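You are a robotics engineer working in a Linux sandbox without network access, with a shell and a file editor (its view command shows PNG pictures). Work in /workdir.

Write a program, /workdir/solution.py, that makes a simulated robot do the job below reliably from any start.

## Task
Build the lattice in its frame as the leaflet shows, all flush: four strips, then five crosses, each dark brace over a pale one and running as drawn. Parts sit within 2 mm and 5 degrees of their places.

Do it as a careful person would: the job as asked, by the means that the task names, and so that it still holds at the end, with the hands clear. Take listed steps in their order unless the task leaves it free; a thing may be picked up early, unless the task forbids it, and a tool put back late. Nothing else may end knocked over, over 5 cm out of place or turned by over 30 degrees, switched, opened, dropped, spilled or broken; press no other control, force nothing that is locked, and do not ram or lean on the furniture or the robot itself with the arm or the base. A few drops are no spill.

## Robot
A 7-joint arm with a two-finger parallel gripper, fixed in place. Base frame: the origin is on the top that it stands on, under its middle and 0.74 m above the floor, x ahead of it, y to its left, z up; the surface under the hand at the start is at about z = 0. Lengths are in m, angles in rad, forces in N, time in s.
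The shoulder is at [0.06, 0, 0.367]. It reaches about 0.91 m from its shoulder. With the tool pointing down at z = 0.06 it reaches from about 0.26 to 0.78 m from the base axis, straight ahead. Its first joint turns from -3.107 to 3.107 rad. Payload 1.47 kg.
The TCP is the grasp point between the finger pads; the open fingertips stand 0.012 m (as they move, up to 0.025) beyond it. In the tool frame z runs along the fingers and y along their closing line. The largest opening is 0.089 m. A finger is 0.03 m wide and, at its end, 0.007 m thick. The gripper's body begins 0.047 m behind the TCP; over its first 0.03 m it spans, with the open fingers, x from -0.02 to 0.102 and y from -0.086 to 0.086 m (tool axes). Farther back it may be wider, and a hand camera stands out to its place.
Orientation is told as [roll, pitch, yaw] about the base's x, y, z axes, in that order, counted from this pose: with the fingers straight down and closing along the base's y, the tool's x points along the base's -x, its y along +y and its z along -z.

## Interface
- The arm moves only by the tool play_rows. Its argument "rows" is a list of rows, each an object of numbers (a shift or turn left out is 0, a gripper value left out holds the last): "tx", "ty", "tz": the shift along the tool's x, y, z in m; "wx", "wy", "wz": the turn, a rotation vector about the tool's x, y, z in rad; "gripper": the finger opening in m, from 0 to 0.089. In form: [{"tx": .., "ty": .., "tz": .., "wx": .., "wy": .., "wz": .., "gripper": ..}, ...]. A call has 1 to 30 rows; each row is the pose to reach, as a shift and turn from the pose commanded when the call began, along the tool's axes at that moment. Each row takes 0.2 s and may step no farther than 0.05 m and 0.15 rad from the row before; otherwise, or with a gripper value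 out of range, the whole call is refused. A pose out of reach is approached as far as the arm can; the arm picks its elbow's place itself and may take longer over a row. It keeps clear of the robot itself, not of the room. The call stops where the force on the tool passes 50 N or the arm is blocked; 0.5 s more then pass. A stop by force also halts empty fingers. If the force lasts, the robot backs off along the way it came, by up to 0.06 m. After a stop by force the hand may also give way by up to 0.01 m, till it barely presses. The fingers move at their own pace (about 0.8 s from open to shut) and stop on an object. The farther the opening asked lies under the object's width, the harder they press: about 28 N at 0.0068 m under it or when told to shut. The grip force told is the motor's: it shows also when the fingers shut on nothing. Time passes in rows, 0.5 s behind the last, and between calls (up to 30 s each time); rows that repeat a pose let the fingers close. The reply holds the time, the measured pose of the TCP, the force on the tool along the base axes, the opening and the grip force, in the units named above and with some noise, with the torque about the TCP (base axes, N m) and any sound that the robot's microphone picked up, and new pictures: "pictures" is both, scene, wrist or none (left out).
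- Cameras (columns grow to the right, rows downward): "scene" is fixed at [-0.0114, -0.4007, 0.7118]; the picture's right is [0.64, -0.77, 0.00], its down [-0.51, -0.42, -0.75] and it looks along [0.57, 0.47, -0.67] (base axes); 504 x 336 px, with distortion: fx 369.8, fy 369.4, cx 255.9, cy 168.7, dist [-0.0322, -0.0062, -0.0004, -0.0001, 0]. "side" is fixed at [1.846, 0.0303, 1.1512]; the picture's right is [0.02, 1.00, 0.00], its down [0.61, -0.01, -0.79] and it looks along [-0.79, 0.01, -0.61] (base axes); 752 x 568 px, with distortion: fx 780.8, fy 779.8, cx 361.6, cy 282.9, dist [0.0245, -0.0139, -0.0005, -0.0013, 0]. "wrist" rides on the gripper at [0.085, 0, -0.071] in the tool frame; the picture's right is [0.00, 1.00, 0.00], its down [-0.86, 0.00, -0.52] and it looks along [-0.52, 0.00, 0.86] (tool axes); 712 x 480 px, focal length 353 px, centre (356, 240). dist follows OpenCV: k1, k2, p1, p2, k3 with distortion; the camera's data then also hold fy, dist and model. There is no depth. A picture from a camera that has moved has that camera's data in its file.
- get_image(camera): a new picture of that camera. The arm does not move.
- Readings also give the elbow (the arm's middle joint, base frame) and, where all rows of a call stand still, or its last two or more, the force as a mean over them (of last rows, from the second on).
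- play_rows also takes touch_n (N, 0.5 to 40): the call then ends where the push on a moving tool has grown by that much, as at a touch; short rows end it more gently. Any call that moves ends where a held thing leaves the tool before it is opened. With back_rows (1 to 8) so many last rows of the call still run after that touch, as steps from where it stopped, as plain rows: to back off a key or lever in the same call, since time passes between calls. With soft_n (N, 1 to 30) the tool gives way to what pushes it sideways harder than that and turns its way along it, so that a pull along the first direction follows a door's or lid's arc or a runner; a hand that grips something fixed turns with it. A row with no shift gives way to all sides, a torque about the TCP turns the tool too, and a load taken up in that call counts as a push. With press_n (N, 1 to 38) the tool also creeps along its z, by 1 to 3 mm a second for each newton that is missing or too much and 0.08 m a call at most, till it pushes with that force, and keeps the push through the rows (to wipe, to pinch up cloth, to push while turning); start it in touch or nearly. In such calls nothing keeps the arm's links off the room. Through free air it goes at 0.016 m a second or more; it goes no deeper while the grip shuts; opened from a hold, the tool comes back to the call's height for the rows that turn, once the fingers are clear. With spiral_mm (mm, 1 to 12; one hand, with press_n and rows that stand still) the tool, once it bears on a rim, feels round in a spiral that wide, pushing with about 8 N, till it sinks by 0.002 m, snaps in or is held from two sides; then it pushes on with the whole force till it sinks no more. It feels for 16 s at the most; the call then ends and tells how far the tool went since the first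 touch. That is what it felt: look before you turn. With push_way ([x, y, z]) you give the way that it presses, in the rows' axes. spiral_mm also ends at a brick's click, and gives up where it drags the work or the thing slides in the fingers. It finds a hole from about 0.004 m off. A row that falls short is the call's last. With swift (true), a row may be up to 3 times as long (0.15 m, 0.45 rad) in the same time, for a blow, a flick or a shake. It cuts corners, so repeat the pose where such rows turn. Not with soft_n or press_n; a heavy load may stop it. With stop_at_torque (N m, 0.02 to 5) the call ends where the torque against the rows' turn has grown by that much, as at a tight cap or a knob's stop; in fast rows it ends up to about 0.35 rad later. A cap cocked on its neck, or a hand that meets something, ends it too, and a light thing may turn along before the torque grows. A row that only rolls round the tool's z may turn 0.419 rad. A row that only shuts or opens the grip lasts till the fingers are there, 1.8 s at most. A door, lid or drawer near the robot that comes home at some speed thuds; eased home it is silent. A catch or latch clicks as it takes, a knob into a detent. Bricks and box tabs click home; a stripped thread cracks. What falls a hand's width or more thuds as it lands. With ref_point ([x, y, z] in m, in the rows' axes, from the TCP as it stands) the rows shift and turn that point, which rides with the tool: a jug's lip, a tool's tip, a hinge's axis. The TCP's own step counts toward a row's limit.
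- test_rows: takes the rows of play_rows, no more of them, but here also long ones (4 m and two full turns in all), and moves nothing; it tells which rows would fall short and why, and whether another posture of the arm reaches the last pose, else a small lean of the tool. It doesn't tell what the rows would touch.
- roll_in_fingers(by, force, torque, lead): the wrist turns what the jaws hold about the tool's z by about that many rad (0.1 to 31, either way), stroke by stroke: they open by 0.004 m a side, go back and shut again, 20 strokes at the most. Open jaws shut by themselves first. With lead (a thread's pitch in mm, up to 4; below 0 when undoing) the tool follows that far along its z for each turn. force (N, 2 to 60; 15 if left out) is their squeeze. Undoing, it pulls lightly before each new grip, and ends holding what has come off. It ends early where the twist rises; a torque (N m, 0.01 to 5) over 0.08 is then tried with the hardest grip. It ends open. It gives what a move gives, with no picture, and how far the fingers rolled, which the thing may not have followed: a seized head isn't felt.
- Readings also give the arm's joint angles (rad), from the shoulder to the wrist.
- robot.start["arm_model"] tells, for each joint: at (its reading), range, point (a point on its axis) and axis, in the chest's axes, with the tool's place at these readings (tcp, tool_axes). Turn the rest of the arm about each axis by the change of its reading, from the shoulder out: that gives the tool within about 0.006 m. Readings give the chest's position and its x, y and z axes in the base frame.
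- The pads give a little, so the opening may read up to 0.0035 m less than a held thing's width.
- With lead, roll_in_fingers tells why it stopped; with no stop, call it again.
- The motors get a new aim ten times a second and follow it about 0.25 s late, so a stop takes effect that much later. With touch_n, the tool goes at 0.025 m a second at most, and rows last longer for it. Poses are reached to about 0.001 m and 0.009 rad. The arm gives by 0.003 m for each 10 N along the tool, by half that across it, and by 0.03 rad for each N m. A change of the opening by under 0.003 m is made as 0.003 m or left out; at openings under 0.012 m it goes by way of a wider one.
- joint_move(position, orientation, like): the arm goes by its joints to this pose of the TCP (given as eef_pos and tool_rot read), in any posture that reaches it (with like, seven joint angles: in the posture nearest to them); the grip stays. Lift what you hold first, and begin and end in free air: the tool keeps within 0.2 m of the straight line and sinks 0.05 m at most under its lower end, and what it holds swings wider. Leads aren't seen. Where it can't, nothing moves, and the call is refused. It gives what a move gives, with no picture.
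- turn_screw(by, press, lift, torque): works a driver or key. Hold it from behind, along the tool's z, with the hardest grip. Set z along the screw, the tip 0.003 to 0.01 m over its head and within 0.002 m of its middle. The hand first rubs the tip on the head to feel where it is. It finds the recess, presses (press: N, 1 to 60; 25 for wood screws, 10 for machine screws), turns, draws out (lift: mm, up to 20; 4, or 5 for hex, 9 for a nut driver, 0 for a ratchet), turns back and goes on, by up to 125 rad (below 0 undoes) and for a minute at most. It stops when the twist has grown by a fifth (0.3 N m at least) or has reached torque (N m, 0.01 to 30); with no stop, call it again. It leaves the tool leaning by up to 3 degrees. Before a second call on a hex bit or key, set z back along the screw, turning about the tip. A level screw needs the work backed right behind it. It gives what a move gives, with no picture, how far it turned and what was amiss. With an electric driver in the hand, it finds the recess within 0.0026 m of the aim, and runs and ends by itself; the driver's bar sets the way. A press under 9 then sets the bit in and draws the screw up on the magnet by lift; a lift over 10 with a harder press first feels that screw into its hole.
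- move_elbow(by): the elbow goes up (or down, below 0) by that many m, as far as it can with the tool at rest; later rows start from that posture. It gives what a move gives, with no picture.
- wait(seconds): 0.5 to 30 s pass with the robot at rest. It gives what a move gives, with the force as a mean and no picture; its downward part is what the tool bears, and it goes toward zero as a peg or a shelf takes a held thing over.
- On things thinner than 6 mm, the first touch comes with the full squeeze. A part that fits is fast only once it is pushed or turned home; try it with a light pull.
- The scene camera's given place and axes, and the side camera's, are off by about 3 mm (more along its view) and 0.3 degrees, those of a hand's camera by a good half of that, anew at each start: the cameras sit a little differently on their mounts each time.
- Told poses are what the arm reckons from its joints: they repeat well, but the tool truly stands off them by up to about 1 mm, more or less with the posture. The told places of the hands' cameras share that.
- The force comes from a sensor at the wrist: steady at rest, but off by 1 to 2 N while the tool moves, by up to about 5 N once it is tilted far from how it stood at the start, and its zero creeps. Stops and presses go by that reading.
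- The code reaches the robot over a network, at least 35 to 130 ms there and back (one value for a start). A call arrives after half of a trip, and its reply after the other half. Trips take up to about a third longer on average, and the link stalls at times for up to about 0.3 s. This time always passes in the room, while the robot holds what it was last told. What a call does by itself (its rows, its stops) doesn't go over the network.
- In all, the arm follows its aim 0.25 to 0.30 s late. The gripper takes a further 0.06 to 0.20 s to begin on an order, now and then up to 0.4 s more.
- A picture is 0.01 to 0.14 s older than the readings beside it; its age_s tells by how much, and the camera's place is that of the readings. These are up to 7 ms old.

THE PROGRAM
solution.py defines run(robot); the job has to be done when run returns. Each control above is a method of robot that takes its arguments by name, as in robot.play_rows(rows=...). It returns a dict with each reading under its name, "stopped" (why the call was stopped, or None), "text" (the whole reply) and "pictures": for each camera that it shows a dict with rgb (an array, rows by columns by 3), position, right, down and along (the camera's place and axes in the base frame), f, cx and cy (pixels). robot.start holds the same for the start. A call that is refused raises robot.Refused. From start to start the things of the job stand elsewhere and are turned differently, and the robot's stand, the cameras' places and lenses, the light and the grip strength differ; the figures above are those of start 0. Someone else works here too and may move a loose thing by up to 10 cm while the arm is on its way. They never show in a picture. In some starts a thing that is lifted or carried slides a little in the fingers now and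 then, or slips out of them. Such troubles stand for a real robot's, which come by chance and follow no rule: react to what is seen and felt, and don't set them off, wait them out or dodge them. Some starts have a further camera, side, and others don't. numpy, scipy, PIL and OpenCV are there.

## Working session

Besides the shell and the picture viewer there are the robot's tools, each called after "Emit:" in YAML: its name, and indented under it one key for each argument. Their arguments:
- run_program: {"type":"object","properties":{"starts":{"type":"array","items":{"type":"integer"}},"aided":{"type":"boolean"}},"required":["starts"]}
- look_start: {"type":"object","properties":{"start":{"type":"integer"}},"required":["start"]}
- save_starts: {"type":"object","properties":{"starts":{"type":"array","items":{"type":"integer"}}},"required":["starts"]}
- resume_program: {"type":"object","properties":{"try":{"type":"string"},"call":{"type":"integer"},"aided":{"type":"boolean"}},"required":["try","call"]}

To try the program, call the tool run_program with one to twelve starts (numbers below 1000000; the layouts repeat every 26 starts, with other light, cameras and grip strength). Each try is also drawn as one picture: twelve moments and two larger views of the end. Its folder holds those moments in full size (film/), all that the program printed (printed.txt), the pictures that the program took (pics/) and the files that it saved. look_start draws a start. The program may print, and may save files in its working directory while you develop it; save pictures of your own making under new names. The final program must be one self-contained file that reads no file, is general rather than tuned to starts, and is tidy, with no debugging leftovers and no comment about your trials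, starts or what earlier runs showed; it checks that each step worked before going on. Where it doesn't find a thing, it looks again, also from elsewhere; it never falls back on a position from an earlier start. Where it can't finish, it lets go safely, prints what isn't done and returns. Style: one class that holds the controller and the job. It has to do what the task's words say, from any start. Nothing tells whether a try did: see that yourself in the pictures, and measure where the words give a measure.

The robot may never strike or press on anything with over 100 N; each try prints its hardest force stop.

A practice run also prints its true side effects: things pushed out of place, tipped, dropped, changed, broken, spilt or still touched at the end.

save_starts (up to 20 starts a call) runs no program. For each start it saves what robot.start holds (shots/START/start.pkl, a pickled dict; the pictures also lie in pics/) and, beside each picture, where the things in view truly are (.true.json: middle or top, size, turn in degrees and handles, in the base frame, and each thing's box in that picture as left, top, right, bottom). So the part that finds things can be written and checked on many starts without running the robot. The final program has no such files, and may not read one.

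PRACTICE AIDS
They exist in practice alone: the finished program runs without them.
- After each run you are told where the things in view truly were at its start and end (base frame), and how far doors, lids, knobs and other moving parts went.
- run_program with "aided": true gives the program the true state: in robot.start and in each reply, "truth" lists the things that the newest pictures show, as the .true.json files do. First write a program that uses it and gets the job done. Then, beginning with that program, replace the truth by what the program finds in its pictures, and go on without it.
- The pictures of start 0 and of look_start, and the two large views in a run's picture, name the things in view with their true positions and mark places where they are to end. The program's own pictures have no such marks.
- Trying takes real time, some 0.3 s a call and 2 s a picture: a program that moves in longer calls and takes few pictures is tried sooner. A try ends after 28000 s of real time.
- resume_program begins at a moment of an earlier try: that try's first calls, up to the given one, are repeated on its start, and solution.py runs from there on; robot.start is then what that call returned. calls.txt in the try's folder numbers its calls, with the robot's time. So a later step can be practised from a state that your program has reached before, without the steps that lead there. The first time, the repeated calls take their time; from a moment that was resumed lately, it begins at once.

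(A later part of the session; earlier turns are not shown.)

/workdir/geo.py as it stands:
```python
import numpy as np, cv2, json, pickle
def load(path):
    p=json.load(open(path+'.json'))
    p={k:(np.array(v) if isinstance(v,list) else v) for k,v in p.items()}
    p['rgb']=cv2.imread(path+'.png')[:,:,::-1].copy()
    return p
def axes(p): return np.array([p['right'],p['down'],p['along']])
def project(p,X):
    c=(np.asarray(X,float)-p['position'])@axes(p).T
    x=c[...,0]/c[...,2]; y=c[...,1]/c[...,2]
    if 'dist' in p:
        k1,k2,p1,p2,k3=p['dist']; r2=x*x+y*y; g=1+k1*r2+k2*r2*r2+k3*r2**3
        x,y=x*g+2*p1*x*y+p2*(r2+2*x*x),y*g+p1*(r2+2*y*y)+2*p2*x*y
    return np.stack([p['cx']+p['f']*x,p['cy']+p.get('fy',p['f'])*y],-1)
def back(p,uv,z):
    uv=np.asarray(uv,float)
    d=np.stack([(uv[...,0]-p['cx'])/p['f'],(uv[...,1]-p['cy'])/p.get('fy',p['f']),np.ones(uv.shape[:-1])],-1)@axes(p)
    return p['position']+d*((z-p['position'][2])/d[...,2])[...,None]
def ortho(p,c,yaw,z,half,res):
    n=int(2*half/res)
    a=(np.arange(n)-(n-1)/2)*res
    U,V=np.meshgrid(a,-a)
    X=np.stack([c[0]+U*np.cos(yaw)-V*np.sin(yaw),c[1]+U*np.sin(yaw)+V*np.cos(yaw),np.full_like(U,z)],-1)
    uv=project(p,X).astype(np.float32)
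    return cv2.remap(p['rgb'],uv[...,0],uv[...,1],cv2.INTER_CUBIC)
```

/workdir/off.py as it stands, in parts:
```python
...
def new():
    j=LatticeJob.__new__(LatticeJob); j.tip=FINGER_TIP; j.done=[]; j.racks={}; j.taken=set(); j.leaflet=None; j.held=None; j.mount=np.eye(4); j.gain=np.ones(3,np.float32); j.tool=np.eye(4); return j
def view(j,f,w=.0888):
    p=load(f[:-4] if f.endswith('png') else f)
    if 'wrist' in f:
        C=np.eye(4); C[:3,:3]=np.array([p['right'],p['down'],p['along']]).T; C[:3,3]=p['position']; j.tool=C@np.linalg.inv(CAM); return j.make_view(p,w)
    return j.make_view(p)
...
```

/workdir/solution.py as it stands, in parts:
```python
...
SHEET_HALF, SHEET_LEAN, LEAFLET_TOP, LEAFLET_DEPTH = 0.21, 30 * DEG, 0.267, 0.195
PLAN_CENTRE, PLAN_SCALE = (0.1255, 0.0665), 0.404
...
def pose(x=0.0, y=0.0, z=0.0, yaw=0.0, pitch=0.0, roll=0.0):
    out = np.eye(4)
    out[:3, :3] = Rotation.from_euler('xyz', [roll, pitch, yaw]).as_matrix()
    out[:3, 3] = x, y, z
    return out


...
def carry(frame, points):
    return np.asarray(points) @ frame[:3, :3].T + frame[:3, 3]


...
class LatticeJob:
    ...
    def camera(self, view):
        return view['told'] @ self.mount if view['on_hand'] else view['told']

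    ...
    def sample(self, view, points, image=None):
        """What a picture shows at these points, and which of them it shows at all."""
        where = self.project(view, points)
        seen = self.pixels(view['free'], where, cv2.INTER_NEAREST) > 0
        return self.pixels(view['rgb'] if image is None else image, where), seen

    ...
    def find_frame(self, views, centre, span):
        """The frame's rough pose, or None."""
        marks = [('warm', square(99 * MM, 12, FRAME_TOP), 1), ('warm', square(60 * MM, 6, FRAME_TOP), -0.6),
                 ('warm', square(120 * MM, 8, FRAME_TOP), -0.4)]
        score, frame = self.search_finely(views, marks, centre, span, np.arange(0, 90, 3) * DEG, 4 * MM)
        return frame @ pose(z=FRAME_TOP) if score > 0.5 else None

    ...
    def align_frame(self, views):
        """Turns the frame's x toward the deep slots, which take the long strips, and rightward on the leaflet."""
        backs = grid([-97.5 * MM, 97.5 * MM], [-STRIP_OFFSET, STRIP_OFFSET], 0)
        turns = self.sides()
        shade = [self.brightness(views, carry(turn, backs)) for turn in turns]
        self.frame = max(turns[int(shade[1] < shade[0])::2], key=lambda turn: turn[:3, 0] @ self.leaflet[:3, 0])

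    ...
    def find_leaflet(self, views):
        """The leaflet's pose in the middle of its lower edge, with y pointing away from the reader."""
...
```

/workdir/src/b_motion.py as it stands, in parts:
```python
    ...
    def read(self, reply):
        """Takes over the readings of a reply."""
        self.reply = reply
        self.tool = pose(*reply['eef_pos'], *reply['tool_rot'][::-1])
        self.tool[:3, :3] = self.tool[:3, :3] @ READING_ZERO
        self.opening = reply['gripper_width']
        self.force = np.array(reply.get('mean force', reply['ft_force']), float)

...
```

View /workdir/runs/033_start28625/film.png

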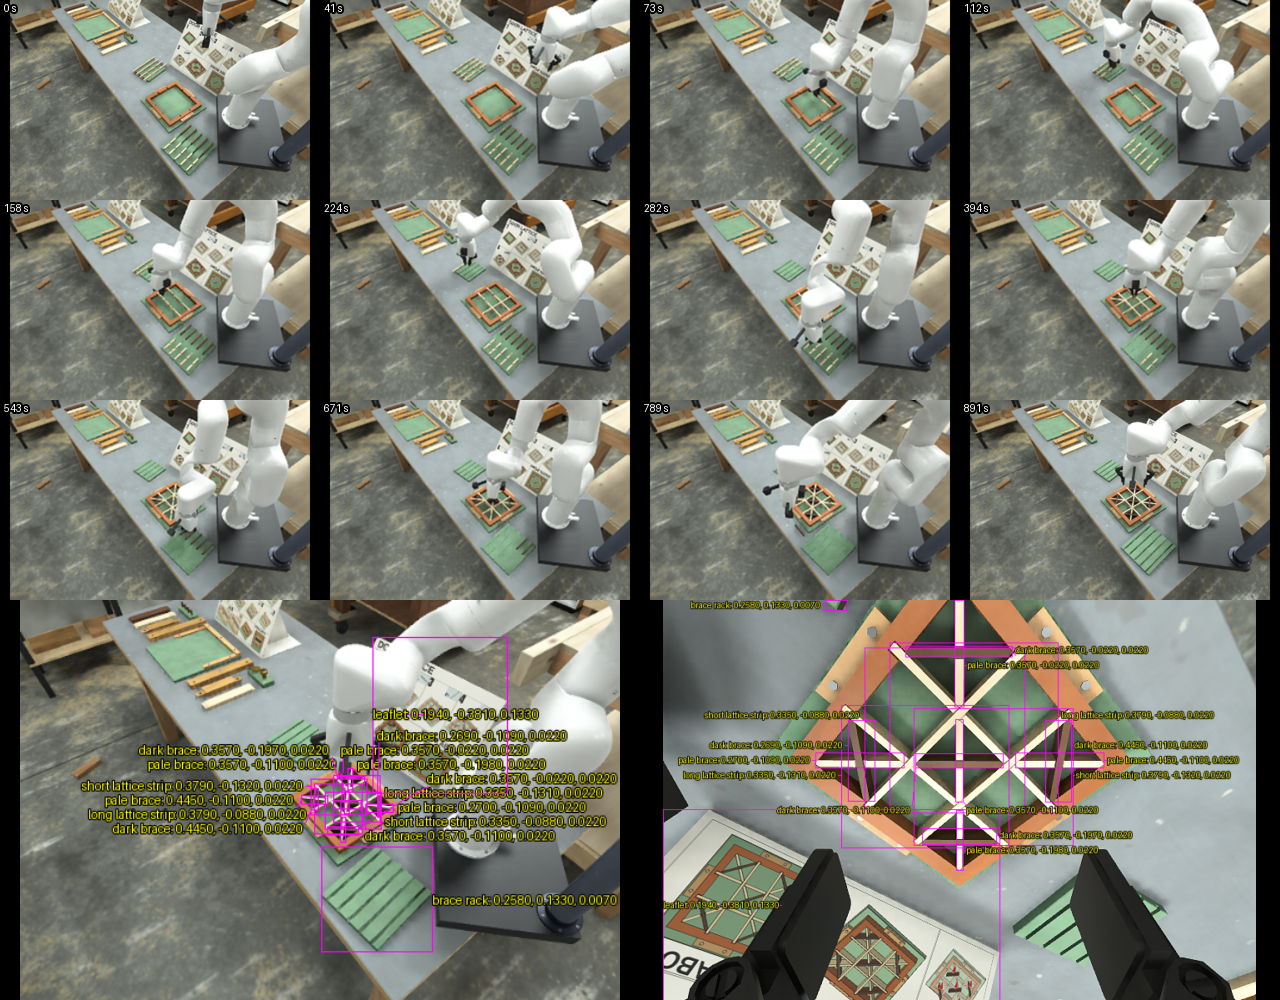

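View /workdir/runs/033_start26022/film.png

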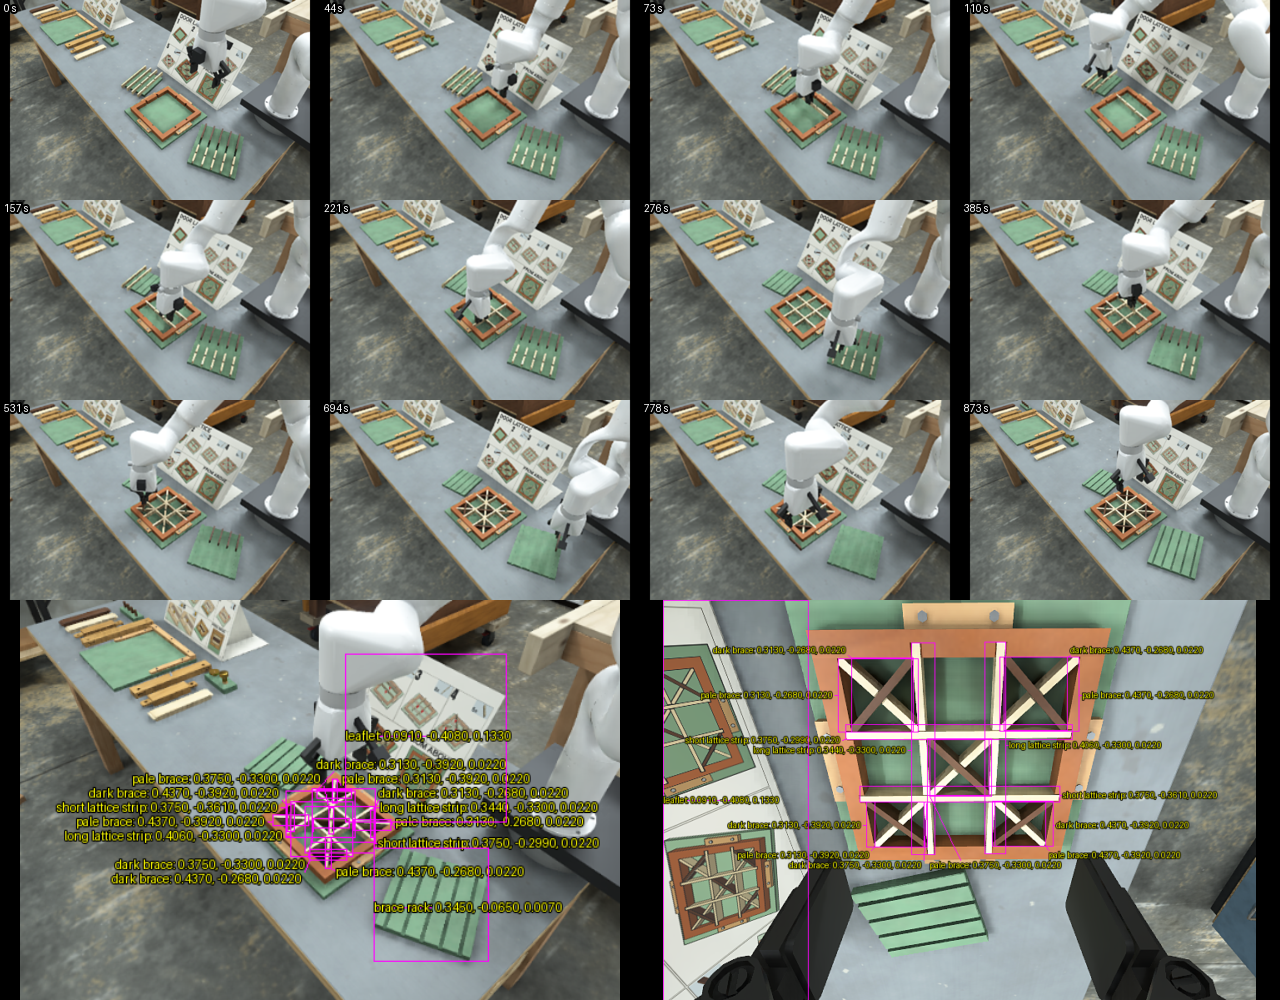

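```bash
cd /workdir && cat cmp.py; ls runs/033_start13006 runs/033_start13006/pics | head -30; ls runs/033_start13006/pics | wc -l; for d in runs/032_* runs/033_*; do echo $d $(wc -l < $d/calls.txt) $(ls $d/pics | wc -l); done; cat runs/032_start31/printed.txt runs/032_start45/printed.txt
```

```text
"""rectified leaflet next to the rectified lattice, both as the reader sees them"""
from off import *
d=sys.argv[1]; lx,ly,lyaw,fx,fy=map(float,sys.argv[2:7])
j=new(); fs=sorted(glob.glob(d+'/pics/*_wrist.png'))
yaw=(lyaw-90)*DEG
for y in (yaw,yaw+np.pi,yaw+np.pi/2,yaw-np.pi/2):
    if np.array([-np.sin(y),np.cos(y)])@np.array([lx-fx,ly-fy])>.7*np.hypot(lx-fx,ly-fy): yaw=y
L=pose(lx,ly,0,yaw)@pose(y=-.0965)@pose(roll=np.pi/2-SHEET_LEAN)
def rect(v,P,xs,ys):
    g=np.stack(np.meshgrid(xs,ys),-1); g=np.concatenate([g,0*g[...,:1]],-1)
    im,seen=j.sample(v,carry(P,g)); return np.clip(im[:,:,::-1],0,255).astype(np.uint8),seen.mean()
vs=[view(j,f) for f in fs[1:12]]
xs,ys=np.linspace(-.215,.215,800),np.linspace(.3,0,560)
a=max((rect(v,L,xs,ys) for v in vs[:4]),key=lambda r:r[1])[0]
b=rect(vs[9],L,PLAN_CENTRE[0]+np.linspace(-.055,.055,400),PLAN_CENTRE[1]-np.linspace(-.055,.055,400))[0]
fy0=np.round((yaw-np.pi/4)/(np.pi/2))*np.pi/2+np.pi/4
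c=rect(view(j,fs[-1]),pose(fx,fy,.032,fy0),np.linspace(-.136,.136,400),-np.linspace(-.136,.136,400))[0]
pad=lambda i:cv2.copyMakeBorder(i,0,560-len(i),4,0,cv2.BORDER_CONSTANT)
cv2.imwrite('v/a.png',np.hstack([a,pad(b),pad(c)]))
runs/033_start13006:
calls.txt
film
film.png
pics
printed.txt
solution.py

runs/033_start13006/pics:
000_scene.json
000_scene.png
000_side.json
000_side.png
000_wrist.json
000_wrist.png
005_wrist.json
005_wrist.png
008_wrist.json
008_wrist.png
010_wrist.json
010_wrist.png
013_wrist.json
013_wrist.png
015_wrist.json
015_wrist.png
018_wrist.json
018_wrist.png
020_wrist.json
020_wrist.png
023_wrist.json
88
runs/032_start31 431 98
runs/032_start45 405 88
runs/033_start10404 500 122
runs/033_start13006 426 88
runs/033_start15607 411 88
runs/033_start18208 427 96
runs/033_start20811 400 88
runs/033_start23420 404 88
runs/033_start2600 403 88
runs/033_start26022 470 106
runs/033_start28625 461 110
runs/033_start31221 407 88
runs/033_start5201 413 88
runs/033_start7803 405 88
Trouble with a long strip: it slipped out of the fingers.
The lattice is built.
The lattice is built.
```

```bash
cd /workdir && grep -n "def " solution.py; grep -n -i "leaflet" solution.py | head -60
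```

```text
68:def material_of(kind):
72:def pose(x=0.0, y=0.0, z=0.0, yaw=0.0, pitch=0.0, roll=0.0):
79:def twist(step):
87:def offset(origin, other):
93:def carry(frame, points):
97:def yaw_of(frame):
101:def wrap(angle):
105:def about(origin, other):
110:def ramp(value, low, high):
114:def grid(xs, ys, zs):
118:def square(half, count, z=0.0):
125:def outline(corners, spacing):
137:def turned(edges, frame):
144:    def __init__(self, robot):
164:    def read(self, reply):
172:    def command(self, control, goal, **arguments):
187:    def play(self, poses, grip=None, **options):
194:    def jump(self, tool):
202:    def line(start, goal, step, turn=0.13):
207:    def follow(self, poses, grip=None, **options):
210:    def move(self, goal, step=0.03, grip=None, **options):
214:    def trim(self):
220:    def set_grip(self, opening):
223:    def rise(self, height, step=0.015):
228:    def tip_at(self, opening):
232:    def fingers_down(self, spot):
237:    def wrist_turn(tool):
243:    def margin(self, tool, opening=WIDE_OPEN):
267:    def ease(self, tool, opening=PINCH_OPEN):
272:    def either_way(self, place, grip, opening=PINCH_OPEN):
276:    def sweep(self, start, goal):
285:    def route(self, goal):
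297:    def untangle(self):
304:    def travel(self, goal, grip=None):
314:    def look(self):
318:    def stations(self, point, height):
332:    def look_at(self, point, height, yaw):
338:    def look_round(self, point, height, count):
342:        def cost(station):
355:    def make_view(self, picture, opening=None):
375:    def paint(self, view, layer, corners, value=0):
379:    def camera(self, view):
382:    def project(self, view, points):
392:    def pixels(image, where, method=cv2.INTER_LINEAR):
398:    def sample(self, view, points, image=None):
405:    def feature(view, name):
423:    def mosaic(self, views, name, points):
428:    def search(self, views, marks, centre, span, yaws, step, plane=np.eye(4), earlier=()):
460:    def search_finely(self, views, marks, centre, span, yaws, step):
469:    def frame_edges():
478:    def part_edges(kind):
497:    def trace(self, view, edges, body, window, dark, with_foot):
540:    def fit(self, views, edges, guess, spread, windows, dark=False, with_foot=False, calibrate=False):
549:        def misfit(state):
558:        def robust(state, scale):
570:    def find_frame(self, views, centre, span):
577:    def calibrate(self, views):
592:    def sides(self):
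596:    def colours(self, views, points):
600:    def brightness(self, views, points):
603:    def align_frame(self, views):
611:    def plan_marks():
618:    def find_leaflet(self, views):
629:    def read_plan(self, view):
647:    def find_rack(self, views, name, centre, span, yaws):
666:    def find_racks(self, views):
673:    def notched_side(self, views, rack):
675:        def notch_depth(turn):
680:    def overview(self, spread=0.0):
691:    def search_frame(self):
704:    def survey(self):
738:    def study_leaflet(self):
751:    def grips(self, kind):
764:    def choose_grip(self, kind, part, goal):
778:    def find_part(self, view, kind, near):
798:    def approach(self, kind, part, goal):
808:    def grasp(self, kind, part, grip, by_ends):
822:    def lift(self):
826:    def release(self):
832:    def next_place(self, name, kind):
840:    def pick(self, kind, goal):
858:    def check_held(self, view):
878:    def aim_at(self, place):
891:    def insert(self, goal):
896:        def tool(x, z, pitch):
900:        def corners():
905:        def go(x, z, pitch):
944:    def press(self, spot, force=20):
960:    def press_flush(self, spots):
966:    def blocks(self):
978:    def headroom(self, points, grow=MM):
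991:    def mark_strays(self, views):
1019:    def mark_clutter(self, views):
1033:    def skin(kind):
1045:    def overlap(self, views, kind, states):
1064:    def evolve(self, views, kind, states, scales):
1076:    def find_stray(self, views, kind, centre, span):
1099:    def refresh_rack(self, name, views):
1108:    def locate(self, kind):
1127:    def finger_points(self, opening):
1133:    def loose_grips(self, kind, part):
1151:    def best_grip(self, grips, shift=np.zeros(3)):
1163:    def yards(self, kind):
1173:    def yard_place(self, kind, held, opening):
1191:    def set_down(self):
1200:    def push_upright(self, yard):
1205:        def at(y, z):
1215:    def squared(held, width):
1222:    def take_anyhow(self, kind, part, tool, opening, bite):
1224:        def merit(way):
1243:    def drag(self, kind, part, grips):
1283:    def standing_pose(self, views, kind, part):
1293:    def fallen_in(self, kind, part):
1302:    def recover(self, step, afresh):
1328:    def steps(self, plan):
1335:    def finish(self, step, goal):
1343:    def back_off(self):
1351:    def build(self):
1377:    def in_sight(self, views, step):
1385:    def inspect(self):
1396:    def let_go(self):
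1408:    def run(self):
1421:def run(robot):
18:# Frame, parts, racks and leaflet.
39:SHEET_HALF, SHEET_LEAN, LEAFLET_TOP, LEAFLET_DEPTH = 0.21, 30 * DEG, 0.267, 0.195
150:        self.frame = self.leaflet = None
257:        if self.leaflet is not None:
258:            x, y, z = carry(np.linalg.inv(self.leaflet), centres).T
260:            across = np.max([before, z - LEAFLET_TOP, y - LEAFLET_DEPTH], axis=0)
604:        """Turns the frame's x toward the deep slots, which take the long strips, and rightward on the leaflet."""
608:        self.frame = max(turns[int(shade[1] < shade[0])::2], key=lambda turn: turn[:3, 0] @ self.leaflet[:3, 0])
612:        """The pattern of the frame in the leaflet's drawing from above."""
618:    def find_leaflet(self, views):
619:        """The leaflet's pose in the middle of its lower edge, with y pointing away from the reader."""
626:        score, leaflet = self.search_finely(views, marks, self.frame[:2, 3], 0.42, np.arange(0, 360, 3) * DEG, 4.5 * MM)
627:        return leaflet if score > 0.9 else None
631:        sheet = self.leaflet @ pose(roll=np.pi / 2 - SHEET_LEAN)
705:        """Finds the frame, the leaflet and the racks, and measures the fingers. Returns the leaflet's plan."""
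717:                self.leaflet = self.find_leaflet(views)
719:                if fitted and self.leaflet is not None and len(self.racks) == len(RACK_PLACES):
722:            raise LookupError('the frame, the leaflet and the racks were not all found')
732:        plan = self.study_leaflet()
738:    def study_leaflet(self):
741:            drawing = carry(self.leaflet @ pose(roll=np.pi / 2 - SHEET_LEAN), [*PLAN_CENTRE, 0])
742:            plan = self.read_plan(self.look_at(drawing, height, yaw_of(self.leaflet) - np.pi / 2 + turn))
745:            leaflet = self.find_leaflet(self.overview())
746:            self.leaflet = self.leaflet if leaflet is None else leaflet
747:        raise LookupError('the leaflet could not be read')
1008:            ridge = grid([-SHEET_HALF, SHEET_HALF], LEAFLET_TOP * np.tan(SHEET_LEAN), LEAFLET_TOP)
1009:            sheet = carry(self.leaflet, np.vstack([ridge * [1, 0, 0], ridge]))
1171:            yield yard, 4 * free + 4 * (reach > 0) + reach + 0.1 * np.linalg.norm(yard[:2, 3] - self.leaflet[:2, 3])
1329:        """The leaflet's steps in their order: long strips, short strips, pale braces, dark braces."""
```

```bash
cd /workdir && sed -n 15,66p solution.py; sed -n 600,646p solution.py; sed -n 700,748p solution.py; sed -n 1325,1422p solution.py; cat off.py
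```

```text
MM = 1e-3
DEG = np.pi / 180

# Frame, parts, racks and leaflet.
FRAME_TOP, BOARD_TOP = 32 * MM, 12 * MM
FRAME_INNER, FRAME_OUTER, BOARD_HALF = 90 * MM, 108 * MM, 128 * MM
RIM_MIDDLE = (FRAME_INNER + FRAME_OUTER) / 2
CLEAT_TOP, CLEAT_HALF = 23 * MM, (41 * MM, 8 * MM)
STRIP_OFFSET, CELL_PITCH, NOTCH_HALF = 31 * MM, 62 * MM, 3.95 * MM
THICKNESS, HEIGHT = 6 * MM, 20 * MM
HALF_LENGTH = {'long': 99.5 * MM, 'short': 94.5 * MM, 'pale': 38.5 * MM, 'dark': 38.5 * MM}
STRIPS = ('long', 'short')
NOTCHES = {'long': (-STRIP_OFFSET, STRIP_OFFSET), 'short': (-STRIP_OFFSET, STRIP_OFFSET), 'pale': (0,), 'dark': (0,)}
NOTCHED_ON_TOP = ('long', 'pale')
END_PLAY = 0.55 * MM
NAMES = {'long': 'long strip', 'short': 'short strip', 'pale': 'pale brace', 'dark': 'dark brace'}
RACK_TOP, RACKED_TOP, RACK_PITCH = 14 * MM, 28 * MM, 34 * MM
RACK_HALF = {'strips': (75 * MM, 70 * MM), 'braces': (95 * MM, 87 * MM)}
RACK_PLACES = {
    'strips': [(kind, 0.0, row * RACK_PITCH)
               for kind, row in (('long', 1.5), ('long', 0.5), ('short', -0.5), ('short', -1.5))],
    'braces': [(kind, x, row * RACK_PITCH)
               for kind, x in (('pale', -55 * MM), ('dark', 55 * MM)) for row in range(-2, 3)],
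}
SHEET_HALF, SHEET_LEAN, LEAFLET_TOP, LEAFLET_DEPTH = 0.21, 30 * DEG, 0.267, 0.195
PLAN_CENTRE, PLAN_SCALE = (0.1255, 0.0665), 0.404

# Robot.
SHOULDER, REACH = np.array([0.06, 0.0, 0.367]), 0.82
HAND_DOWN = np.diag([1.0, -1.0, -1.0, 1.0])
READING_ZERO = np.diag([-1.0, 1.0, -1.0])
FINGER_HALF, FINGER_TIP, WIDE_TIP, WIDE_OPEN = 15 * MM, 24.5 * MM, 12 * MM, 0.089
CAMERA_SEAT, CAMERA_CORNER = (0.085, 0.0, -0.071), (0.102, 0.0, -0.047)
PINCH_OPEN = 15 * MM
FINGER_SHAPE = (((1.2, 1.5), (9, 1.5), (9, -45), (1.2, -45)), ((3, -15), (15.5, -15), (15.5, -50), (3, -50)),
                ((5, -40), (15, -40), (36, -64), (12, -66)))  # mm out from the pad, mm beyond the tip
HAND_BALLS = MM * np.array([  # x, y, z and radius, in the tool frame
    (0, 0, 5, 22), (0, 25, -75, 42), (0, -25, -75, 42), (92, 0, -85, 32), (-25, 0, -105, 42),
    (0, 0, -150, 50), (0, 0, -200, 50), (0, 0, -250, 55)])
PLATE_CENTRE, PLATE_HALF = np.array([0.005, 0.04, 0.05]), np.array([0.135, 0.17, 0.05])
AIM_SCATTER = np.array([0.8 * MM] * 3 + [0.006] * 3)
SIDE_STIFFNESS = 6.7 / MM
TRAVEL_HEIGHT, HIGH = 0.1, 0.36
CLOSE_LOOKS = (  # at the frame: height, turn in degrees and shift to the side
    (0.2, 90, 0.07), (0.2, 0, -0.07), (0.2, -90, 0.07), (0.13, -45, -0.05), (0.13, 45, 0.05))
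YARD_GAP = 28 * MM  # from the board's edge to where a part is put down

# Colour steps that lead into a lit top face, and into a dark or shaded face.
INTO_LIGHT = np.array([[0.8, 0.2, 0.0], [0.0, 0.0, 0.0]])
INTO_SHADE = np.array([[0.0, -1.0, 0.0], [1.0, -1.0, 0.0]])
BOARD_COLOUR = np.array([140.0, 185.0, 152.0])

    def brightness(self, views, points):
        return self.colours(views, points)[:, 0].mean()

    def align_frame(self, views):
        """Turns the frame's x toward the deep slots, which take the long strips, and rightward on the leaflet."""
        backs = grid([-97.5 * MM, 97.5 * MM], [-STRIP_OFFSET, STRIP_OFFSET], 0)
        turns = self.sides()
        shade = [self.brightness(views, carry(turn, backs)) for turn in turns]
        self.frame = max(turns[int(shade[1] < shade[0])::2], key=lambda turn: turn[:3, 0] @ self.leaflet[:3, 0])

    @staticmethod
    def plan_marks():
        """The pattern of the frame in the leaflet's drawing from above."""
        ring, cells = 99 * MM * PLAN_SCALE, CELL_PITCH * PLAN_SCALE
        inside = np.array([(cells, 0, 0), (-cells, 0, 0), (0, cells, 0), (0, -cells, 0)])
        return [('orange', square(ring, 5), 1), ('orange', inside, -0.5), ('green', inside, 0.3),
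                ('orange', square(1.5 * ring, 7), -0.5)]

    def find_leaflet(self, views):
        """The leaflet's pose in the middle of its lower edge, with y pointing away from the reader."""
        sheet = pose(roll=np.pi / 2 - SHEET_LEAN)
        marks = [(name, carry(sheet, points + [*PLAN_CENTRE, 0]), weight) for name, points, weight in self.plan_marks()]
        heights = PLAN_CENTRE[1] + 99 * MM * PLAN_SCALE * np.array([-1.5, -0.5, 0.5, 1.5])
        margin = np.vstack([grid(np.linspace(-0.195, 0.195, 14), heights[0], 0), grid([-0.203, 0.195], heights, 0)])
        beside = grid([-0.225, 0.225], heights, 0)
        marks += [('paper', carry(sheet, margin), 0.6), ('paper', carry(sheet, beside), -0.3)]
        score, leaflet = self.search_finely(views, marks, self.frame[:2, 3], 0.42, np.arange(0, 360, 3) * DEG, 4.5 * MM)
        return leaflet if score > 0.9 else None

    def read_plan(self, view):
        """The five crosses of the drawing from above: each cell's middle and the way its dark brace runs; or None."""
        sheet = self.leaflet @ pose(roll=np.pi / 2 - SHEET_LEAN)
        cells = grid([-CELL_PITCH, 0, CELL_PITCH], [-CELL_PITCH, 0, CELL_PITCH], 0)
        band = grid(np.r_[-26:-7:3, 8:27:3] * MM, np.arange(-3, 4) * MM, 0)
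        marks = [('warm', square(half * MM * PLAN_SCALE, 10), weight)
                 for half, weight in ((94, 0.5), (104, 0.5), (84, -0.5), (114, -0.5))]
        score, drawing = self.search([view], marks, PLAN_CENTRE, 10 * MM, np.arange(-3, 4) * DEG, 0.5 * MM, sheet)
        if score < 0.2 or not self.sample(view, carry(sheet @ drawing, square(0.04, 7)))[1].all():
            return None
        bands = [[PLAN_SCALE * carry(pose(*cell, yaw=way), band) for way in (np.pi / 4, -np.pi / 4)] for cell in cells]
        shade = np.array([[self.brightness([view], carry(sheet @ drawing, one)) for one in pair] for pair in bands])
        contrast = shade[:, 1] - shade[:, 0]
        order = np.argsort(-abs(contrast))
        if abs(contrast[order[4]]) < max(15, 2 * abs(contrast[order[5]])):
            return None
        return [(cells[k], np.sign(contrast[k]) * np.pi / 4) for k in sorted(order[:5])]

            self.jump(pose(z=0.45, yaw=bearing) @ pose(0.5, yaw=np.pi / 2 * (-1) ** len(views)) @ HAND_DOWN)
            views = [self.look()]
        raise LookupError('the frame was not found')

    def survey(self):
        """Finds the frame, the leaflet and the racks, and measures the fingers. Returns the leaflet's plan."""
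        self.frame = self.search_frame()
        x, y = self.frame[:2, 3]
        bearing = np.arctan2(y, x - SHOULDER[0])
        self.jump(pose(x, y, 0.38, bearing - 135 * DEG) @ HAND_DOWN)
        views = []
        for spread in (0, 0.1, -0.08):
            views += self.overview(spread)
            frame = self.find_frame(views, (x, y), 0.06)
            if frame is not None:
                self.frame = frame
                fitted = self.calibrate(views)
                self.leaflet = self.find_leaflet(views)
                self.find_racks(views)
                if fitted and self.leaflet is not None and len(self.racks) == len(RACK_PLACES):
                    break
        else:
            raise LookupError('the frame, the leaflet and the racks were not all found')
        self.first_views = views[:]
        for height, turn, aside in CLOSE_LOOKS:
            tool = pose(*self.frame[:2, 3], height, bearing + turn * DEG) @ HAND_DOWN
            self.travel(max((tool @ pose(y=y) for y in (aside, -aside, 0)), key=lambda t: min(self.margin(t), 0.01)))
            views.append(self.look())
        if not self.calibrate(views):
            raise LookupError('the frame could not be measured')
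        self.align_frame(views)
        self.mark_clutter(self.first_views)
        plan = self.study_leaflet()
        tool = self.fingers_down(np.eye(4))
        self.tip += self.press(max((self.either_way(side @ pose(y=RIM_MIDDLE), tool) for side in self.sides()),
                                   key=lambda spot: self.ease(spot @ tool)))
        return plan

    def study_leaflet(self):
        """Reads the plan from close by, from other sides if need be."""
        for height, turn in ((0.2, 0), (0.25, 0.5), (0.25, -0.5), (0.3, 0)):
            drawing = carry(self.leaflet @ pose(roll=np.pi / 2 - SHEET_LEAN), [*PLAN_CENTRE, 0])
            plan = self.read_plan(self.look_at(drawing, height, yaw_of(self.leaflet) - np.pi / 2 + turn))
            if plan is not None:
                return plan
            leaflet = self.find_leaflet(self.overview())
            self.leaflet = self.leaflet if leaflet is None else leaflet
        raise LookupError('the leaflet could not be read')


    # ------------------------------------------------------------------ the job

    def steps(self, plan):
        """The leaflet's steps in their order: long strips, short strips, pale braces, dark braces."""
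        strips = [('long', pose(y=y)) for y in (STRIP_OFFSET, -STRIP_OFFSET)]
        strips += [('short', pose(x=x, yaw=np.pi / 2)) for x in (STRIP_OFFSET, -STRIP_OFFSET)]
        return (strips + [('pale', pose(*cell, yaw=-way)) for cell, way in plan]
                + [('dark', pose(*cell, yaw=way)) for cell, way in plan])

    def finish(self, step, goal):
        """Presses a part home, and counts its step as done if it is flush."""
        if not self.press_flush([goal @ pose(x=x) for x in ((-CELL_PITCH, CELL_PITCH) if step[0] in STRIPS else (0,))]):
            raise RuntimeError('it is not flush')
        self.todo = [other for other in self.todo if other is not step]
        self.done.append(step)
        self.stray = None

    def back_off(self):
        """After a failed step: draws the hand straight up, and puts down what it still holds."""
        self.aim = self.tool
        self.rise(min(self.aim[2, 3] + 0.025, 0.2), 3 * MM)
        self.rise(TRAVEL_HEIGHT)
        if self.held is not None:
            self.set_down()

    def build(self):
        """Gets the next part into its place, whatever befalls it on the way."""
        step, count = self.todo[0], len(self.done)
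        kind, place = step
        failures, upset, afresh = 0, False, False
        for _ in range(40):
            try:
                if upset:
                    self.back_off()
                    upset = False
                if self.stray is None:
                    self.pick(kind, self.frame @ place)
                else:
                    self.recover(step, afresh)
                    afresh = False
                if self.held is not None:
                    goal = self.aim_at(place)
                    self.insert(goal)
                    self.finish(step, goal)
                if len(self.done) > count:
                    return
            except RuntimeError as trouble:
                print(f'Trouble with a {NAMES[kind]}: {trouble}.')
                failures, upset, afresh = failures + 1, True, failures % 3 == 2
        raise RuntimeError(f'a {NAMES[kind]} could not be set in')

    def in_sight(self, views, step):
        """Whether the pictures show a part's upper edge in its place."""
        kind, place = step
        along = np.linspace(8 * MM, HALF_LENGTH[kind] - 6 * MM, 12)
        shares = [self.mosaic(views, material_of(kind), carry(self.frame @ place, grid(side * along, 0, 0))).mean()
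                  for side in (-1, 1)]
        return min(shares) > 0.4

    def inspect(self):
        """Feels the strips' crossings and looks at the lattice. A part that is not seen in place is taken up again."""
        for corner in square(STRIP_OFFSET, 2):
            if not self.press_flush([self.frame @ pose(*corner)]):
                raise RuntimeError('the lattice is not flush')
        views = self.look_round(self.frame[:3, 3], 0.2, 3)
        for step in [step for step in self.done if not self.in_sight(views, step)]:
            self.done = [other for other in self.done if other is not step]
            self.todo, self.stray = [step], carry(self.frame, step[1][:3, 3])
            self.build()

    def let_go(self):
        """Leaves the hand empty and clear of the work."""
        with suppress(RuntimeError):
            if self.held is not None:
                self.back_off()
        with suppress(RuntimeError):
            self.aim = self.tool
            if self.held is not None:
                self.move(pose(z=-self.aim[2, 3]) @ self.aim, 5 * MM, touch_n=4)
                self.release()
            self.rise(0.2)

    def run(self):
        try:
            self.todo = self.steps(self.survey())
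            while self.todo:
                self.build()
            self.inspect()
            print('The lattice is built.')
        except (LookupError, RuntimeError, ValueError) as trouble:
            left = [NAMES[kind] for kind, _ in self.todo] or ['the last check' if self.done else 'the whole lattice']
            print(f'Stopped: {trouble}. Not done: {", ".join(left)}.')
        self.let_go()


def run(robot):
    LatticeJob(robot).run()
import glob,sys,time,json,os
import numpy as np, cv2
from geo import load
from mont import mont
np.set_printoptions(precision=2,suppress=True,linewidth=200)
src=open('src/a_head.py').read()+'class LatticeJob:\n'+''.join(open(f).read() for f in sorted(glob.glob('src/[b-y]_*.py')))
exec(compile(src,'job','exec'))
CAM=np.eye(4); a=np.arctan2(.5165,.8562); CAM[:3,:3]=np.array([[0,1,0],[-np.cos(a),0,-np.sin(a)],[-np.sin(a),0,np.cos(a)]]).T; CAM[:3,3]=.085,0,-.071
def new():
    j=LatticeJob.__new__(LatticeJob); j.tip=FINGER_TIP; j.done=[]; j.racks={}; j.taken=set(); j.leaflet=None; j.held=None; j.mount=np.eye(4); j.gain=np.ones(3,np.float32); j.tool=np.eye(4); return j
def view(j,f,w=.0888):
    p=load(f[:-4] if f.endswith('png') else f)
    if 'wrist' in f:
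        C=np.eye(4); C[:3,:3]=np.array([p['right'],p['down'],p['along']]).T; C[:3,3]=p['position']; j.tool=C@np.linalg.inv(CAM); return j.make_view(p,w)
    return j.make_view(p)
def truth(s):
    th={}
    for f in glob.glob(f'shots/{s}/pics/*.true.json'):
        for t in json.load(open(f))['things']: th[(t['name'],tuple(t['centre']))]=t
    return list(th.values())
def draw(j,k=1):
    views,tr,gaps,x=j.dbg; out=[]; i=0
    for v,(p,hit,n,_) in zip(views,tr):
        im=np.clip(v['rgb'][:,:,::-1],0,255).astype(np.uint8).copy(); im[v['free']==0]=im[v['free']==0]//2+np.uint8([60,0,0])
        im=cv2.resize(im,None,fx=k,fy=k,interpolation=cv2.INTER_CUBIC)
        for h in hit:
            cv2.circle(im,tuple(np.round((h+.5)*k-.5).astype(int)),1,(255,0,0) if abs(gaps[i])<.8 else (0,0,255),-1); i+=1
        out.append(im)
    return out
```

```bash
cd /workdir && ls shots | head -40; ls shots/0 shots/0/pics 2>/dev/null; python3 - <<'E'
import json,glob
for s in sorted(glob.glob('shots/*'),key=lambda p:int(p.split('/')[-1]))[:30]:
    seen={}
    for f in glob.glob(s+'/pics/*.true.json'):
        d=json.load(open(f))
        L=d if isinstance(d,list) else d.get('things',d)
        for t in L:
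            n=t.get('name','')
            if 'leaflet' in n or 'frame' in n: seen[n]={k:v for k,v in t.items() if k not in('box',)}
    print(s,seen)
E
```

```text
0
1
10
11
12
13
14
15
16
17
18
2
20
21
22
23
24
25
3
4
6
7
8
9
shots/0:
pics
start.pkl

shots/0/pics:
000_scene.json
000_scene.png
000_scene.true.json
000_side.json
000_side.png
000_side.true.json
000_wrist.json
000_wrist.png
000_wrist.true.json
shots/0 {'leaflet': {'name': 'leaflet', 'centre': [0.303, 0.364, 0.133], 'size': [0.42, 0.193, 0.265], 'yaw': 30.0, 'tilt': 0, 'foot_top_z': [0.0, 0.265]}}
shots/1 {}
shots/2 {}
shots/3 {}
shots/4 {}
shots/6 {'leaflet': {'name': 'leaflet', 'centre': [0.304, 0.348, 0.133], 'size': [0.42, 0.193, 0.265], 'yaw': 41.0, 'tilt': 0, 'foot_top_z': [0.0, 0.265]}}
shots/7 {'leaflet': {'name': 'leaflet', 'centre': [0.316, 0.224, 0.133], 'size': [0.42, 0.193, 0.265], 'yaw': 46.0, 'tilt': 0, 'foot_top_z': [0.0, 0.265]}}
shots/8 {'leaflet': {'name': 'leaflet', 'centre': [0.276, 0.31, 0.133], 'size': [0.42, 0.193, 0.265], 'yaw': 47.0, 'tilt': 0, 'foot_top_z': [0.0, 0.265]}}
shots/9 {'leaflet': {'name': 'leaflet', 'centre': [0.36, -0.247, 0.133], 'size': [0.42, 0.193, 0.265], 'yaw': 132.0, 'tilt': 0, 'foot_top_z': [0.0, 0.265]}}
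shots/10 {'leaflet': {'name': 'leaflet', 'centre': [0.291, 0.284, 0.133], 'size': [0.42, 0.193, 0.265], 'yaw': 44.0, 'tilt': 0, 'foot_top_z': [0.0, 0.265]}}
shots/11 {'leaflet': {'name': 'leaflet', 'centre': [0.366, -0.26, 0.133], 'size': [0.42, 0.193, 0.265], 'yaw': 121.0, 'tilt': 0, 'foot_top_z': [0.0, 0.265]}}
shots/12 {}
shots/13 {'leaflet': {'name': 'leaflet', 'centre': [0.337, 0.387, 0.133], 'size': [0.42, 0.193, 0.265], 'yaw': 44.0, 'tilt': 0, 'foot_top_z': [0.0, 0.265]}}
shots/14 {}
shots/15 {'leaflet': {'name': 'leaflet', 'centre': [0.355, -0.216, 0.133], 'size': [0.42, 0.193, 0.265], 'yaw': 130.0, 'tilt': 0, 'foot_top_z': [0.0, 0.265]}}
shots/16 {}
shots/17 {'leaflet': {'name': 'leaflet', 'centre': [0.277, 0.353, 0.133], 'size': [0.42, 0.193, 0.265], 'yaw': 46.0, 'tilt': 0, 'foot_top_z': [0.0, 0.265]}}
shots/18 {'leaflet': {'name': 'leaflet', 'centre': [0.284, 0.337, 0.133], 'size': [0.42, 0.193, 0.265], 'yaw': 49.0, 'tilt': 0, 'foot_top_z': [0.0, 0.265]}}
shots/20 {}
shots/21 {'leaflet': {'name': 'leaflet', 'centre': [0.396, -0.239, 0.133], 'size': [0.42, 0.193, 0.265], 'yaw': 139.0, 'tilt': 0, 'foot_top_z': [0.0, 0.265]}}
shots/22 {'leaflet': {'name': 'leaflet', 'centre': [0.091, -0.408, 0.133], 'size': [0.42, 0.193, 0.265], 'yaw': 90.0, 'tilt': 0, 'foot_top_z': [0.0, 0.265]}}
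shots/23 {'leaflet': {'name': 'leaflet', 'centre': [0.323, 0.317, 0.133], 'size': [0.42, 0.193, 0.265], 'yaw': 49.0, 'tilt': 0, 'foot_top_z': [0.0, 0.265]}}
shots/24 {'leaflet': {'name': 'leaflet', 'centre': [0.352, -0.252, 0.133], 'size': [0.42, 0.193, 0.265], 'yaw': 136.0, 'tilt': 0, 'foot_top_z': [0.0, 0.265]}}
shots/25 {}
```

```bash
cd /workdir && cat > cmpall.py <<'E'
"""leaflet's drawing next to the finished lattice (as the leaflet's reader sees it), for each final try"""
from off import *
from multiprocessing import Pool
def rect(j,v,P,xs,ys):
    g=np.stack(np.meshgrid(xs,ys),-1); g=np.concatenate([g,0*g[...,:1]],-1)
    im,seen=j.sample(v,carry(P,g)); return np.clip(im[:,:,::-1],0,255).astype(np.uint8),seen.mean()
def one(d):
    j=new(); fs=sorted(glob.glob(d+'/pics/*_wrist.png'))
    last=[view(j,f) for f in fs[-3:]]
    v=last[-1]; c=j.camera(v) 
    p=load(fs[-1][:-4]); o=np.array(p['position']); a=np.array(p['along']); guess=(o+a*(0.032-o[2])/a[2])[:2]
    vs=[view(j,f) for f in fs[1:13]]
    j.frame=j.find_frame(vs[:4],guess,0.15)
    L=j.leaflet=j.find_leaflet(vs[:4])
    if L is None: L=j.leaflet=j.find_leaflet(vs[:8])
    sheet=L@pose(roll=np.pi/2-SHEET_LEAN)
    ctr=carry(sheet,[*PLAN_CENTRE,0]); n=300
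    def near(k):
        q=load(fs[1+k][:-4]); w=ctr-np.array(q['position']); return w@np.array(q['along'])/np.linalg.norm(w)
    k=max(range(len(vs)),key=near)
    b=rect(j,vs[k],sheet,PLAN_CENTRE[0]+np.linspace(-.05,.05,n),PLAN_CENTRE[1]-np.linspace(-.05,.05,n))[0]
    j.align_frame(vs[:9])
    c=max((rect(j,v,j.frame,np.linspace(-.124,.124,n),-np.linspace(-.124,.124,n)) for v in last),key=lambda r:r[1])[0]
    im=cv2.copyMakeBorder(np.hstack([b,c]),20,2,4,4,cv2.BORDER_CONSTANT)
    cv2.putText(im,d.split('start')[1],(6,15),0,.55,(255,255,255),1)
    return im
ds=sorted(glob.glob('runs/032_*')+glob.glob('runs/033_*'),key=lambda d:int(d.split('start')[1]))
with Pool(4) as P: ims=P.map(one,ds)
ims+=[ims[0]*0]*2
for name,part in (('v/all_a.png',ims[:8]),('v/all_b.png',ims[8:14])):
    cv2.imwrite(name,np.vstack([np.hstack(part[i:i+2]) for i in range(0,len(part),2)]))
E
time python3 cmpall.py; md5sum solution.py
```

```text
leaflet 1.62 [0.32 0.36] 33.0
slots [154. 170. 154. 170.]
leaflet 1.51 [ 0.35 -0.23] 116.25
slots [217. 119. 217. 119.]
leaflet 1.7 [ 0.36 -0.26] 120.75
slots [201. 113. 201. 113.]
leaflet 1.49 [0.29 0.26] 54.74999999999999
slots [138. 197. 138. 197.]
leaflet 1.63 [0.28 0.3 ] 49.50000000000001
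slots [128. 183. 128. 183.]
leaflet 1.58 [ 0.34 -0.26] 139.5
slots [193. 161. 193. 161.]
leaflet 1.61 [0.3  0.36] 29.999999999999996
slots [ 89. 214.  89. 214.]
leaflet 1.65 [0.31 0.23] 45.00000000000001
slots [103. 184. 103. 184.]
leaflet 1.54 [0.28 0.31] 47.250000000000014
slots [ 85. 199.  85. 199.]
leaflet 1.63 [ 0.19 -0.38] 141.75
slots [231. 115. 231. 115.]
leaflet 1.44 [0.37 0.36] 36.75
slots [121. 180. 121. 180.]
leaflet 1.64 [0.3  0.35] 40.5
slots [104. 200. 104. 200.]
leaflet 1.43 [ 0.09 -0.4 ] 88.49999999999999
slots [218. 121. 218. 121.]
leaflet 1.68 [ 0.4  -0.24] 138.75
slots [225. 106. 225. 106.]
2f802bee004ae79283c8c4b3b6dd5b35  solution.py
real	0m17.249s
user	0m32.986s
sys	0m0.768s
```

```bash
cd /workdir && python3 - <<'E'
import re,collections
for s in ('13006','2600'):
    L=open(f'runs/033_start{s}/calls.txt').read().splitlines()
    print(s,len(L)); print('\n'.join(l[:200] for l in L[:3]))
    idx=[i for i,l in enumerate(L) if 'get_image' in l or 'wrist' in l]
    print([b-a for a,b in zip(idx,idx[1:])])
E
```

```text
13006 426
1 1.8 s play_rows
2 8.0 s joint_move
3 9.4 s play_rows
[2, 2, 2, 2, 2, 2, 2, 2, 2, 5, 7, 22, 8, 30, 8, 27, 8, 22, 8, 19, 7, 19, 7, 19, 7, 17, 7, 18, 7, 17, 8, 18, 8, 16, 7, 17, 7, 29, 3, 2]
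2600 403
1 2.4 s play_rows
2 5.3 s joint_move
3 6.7 s play_rows
[2, 2, 2, 2, 2, 2, 2, 2, 2, 5, 7, 22, 7, 22, 8, 27, 8, 24, 8, 18, 7, 17, 7, 17, 7, 16, 7, 16, 8, 16, 8, 15, 7, 15, 7, 16, 7, 27, 3, 2]
```

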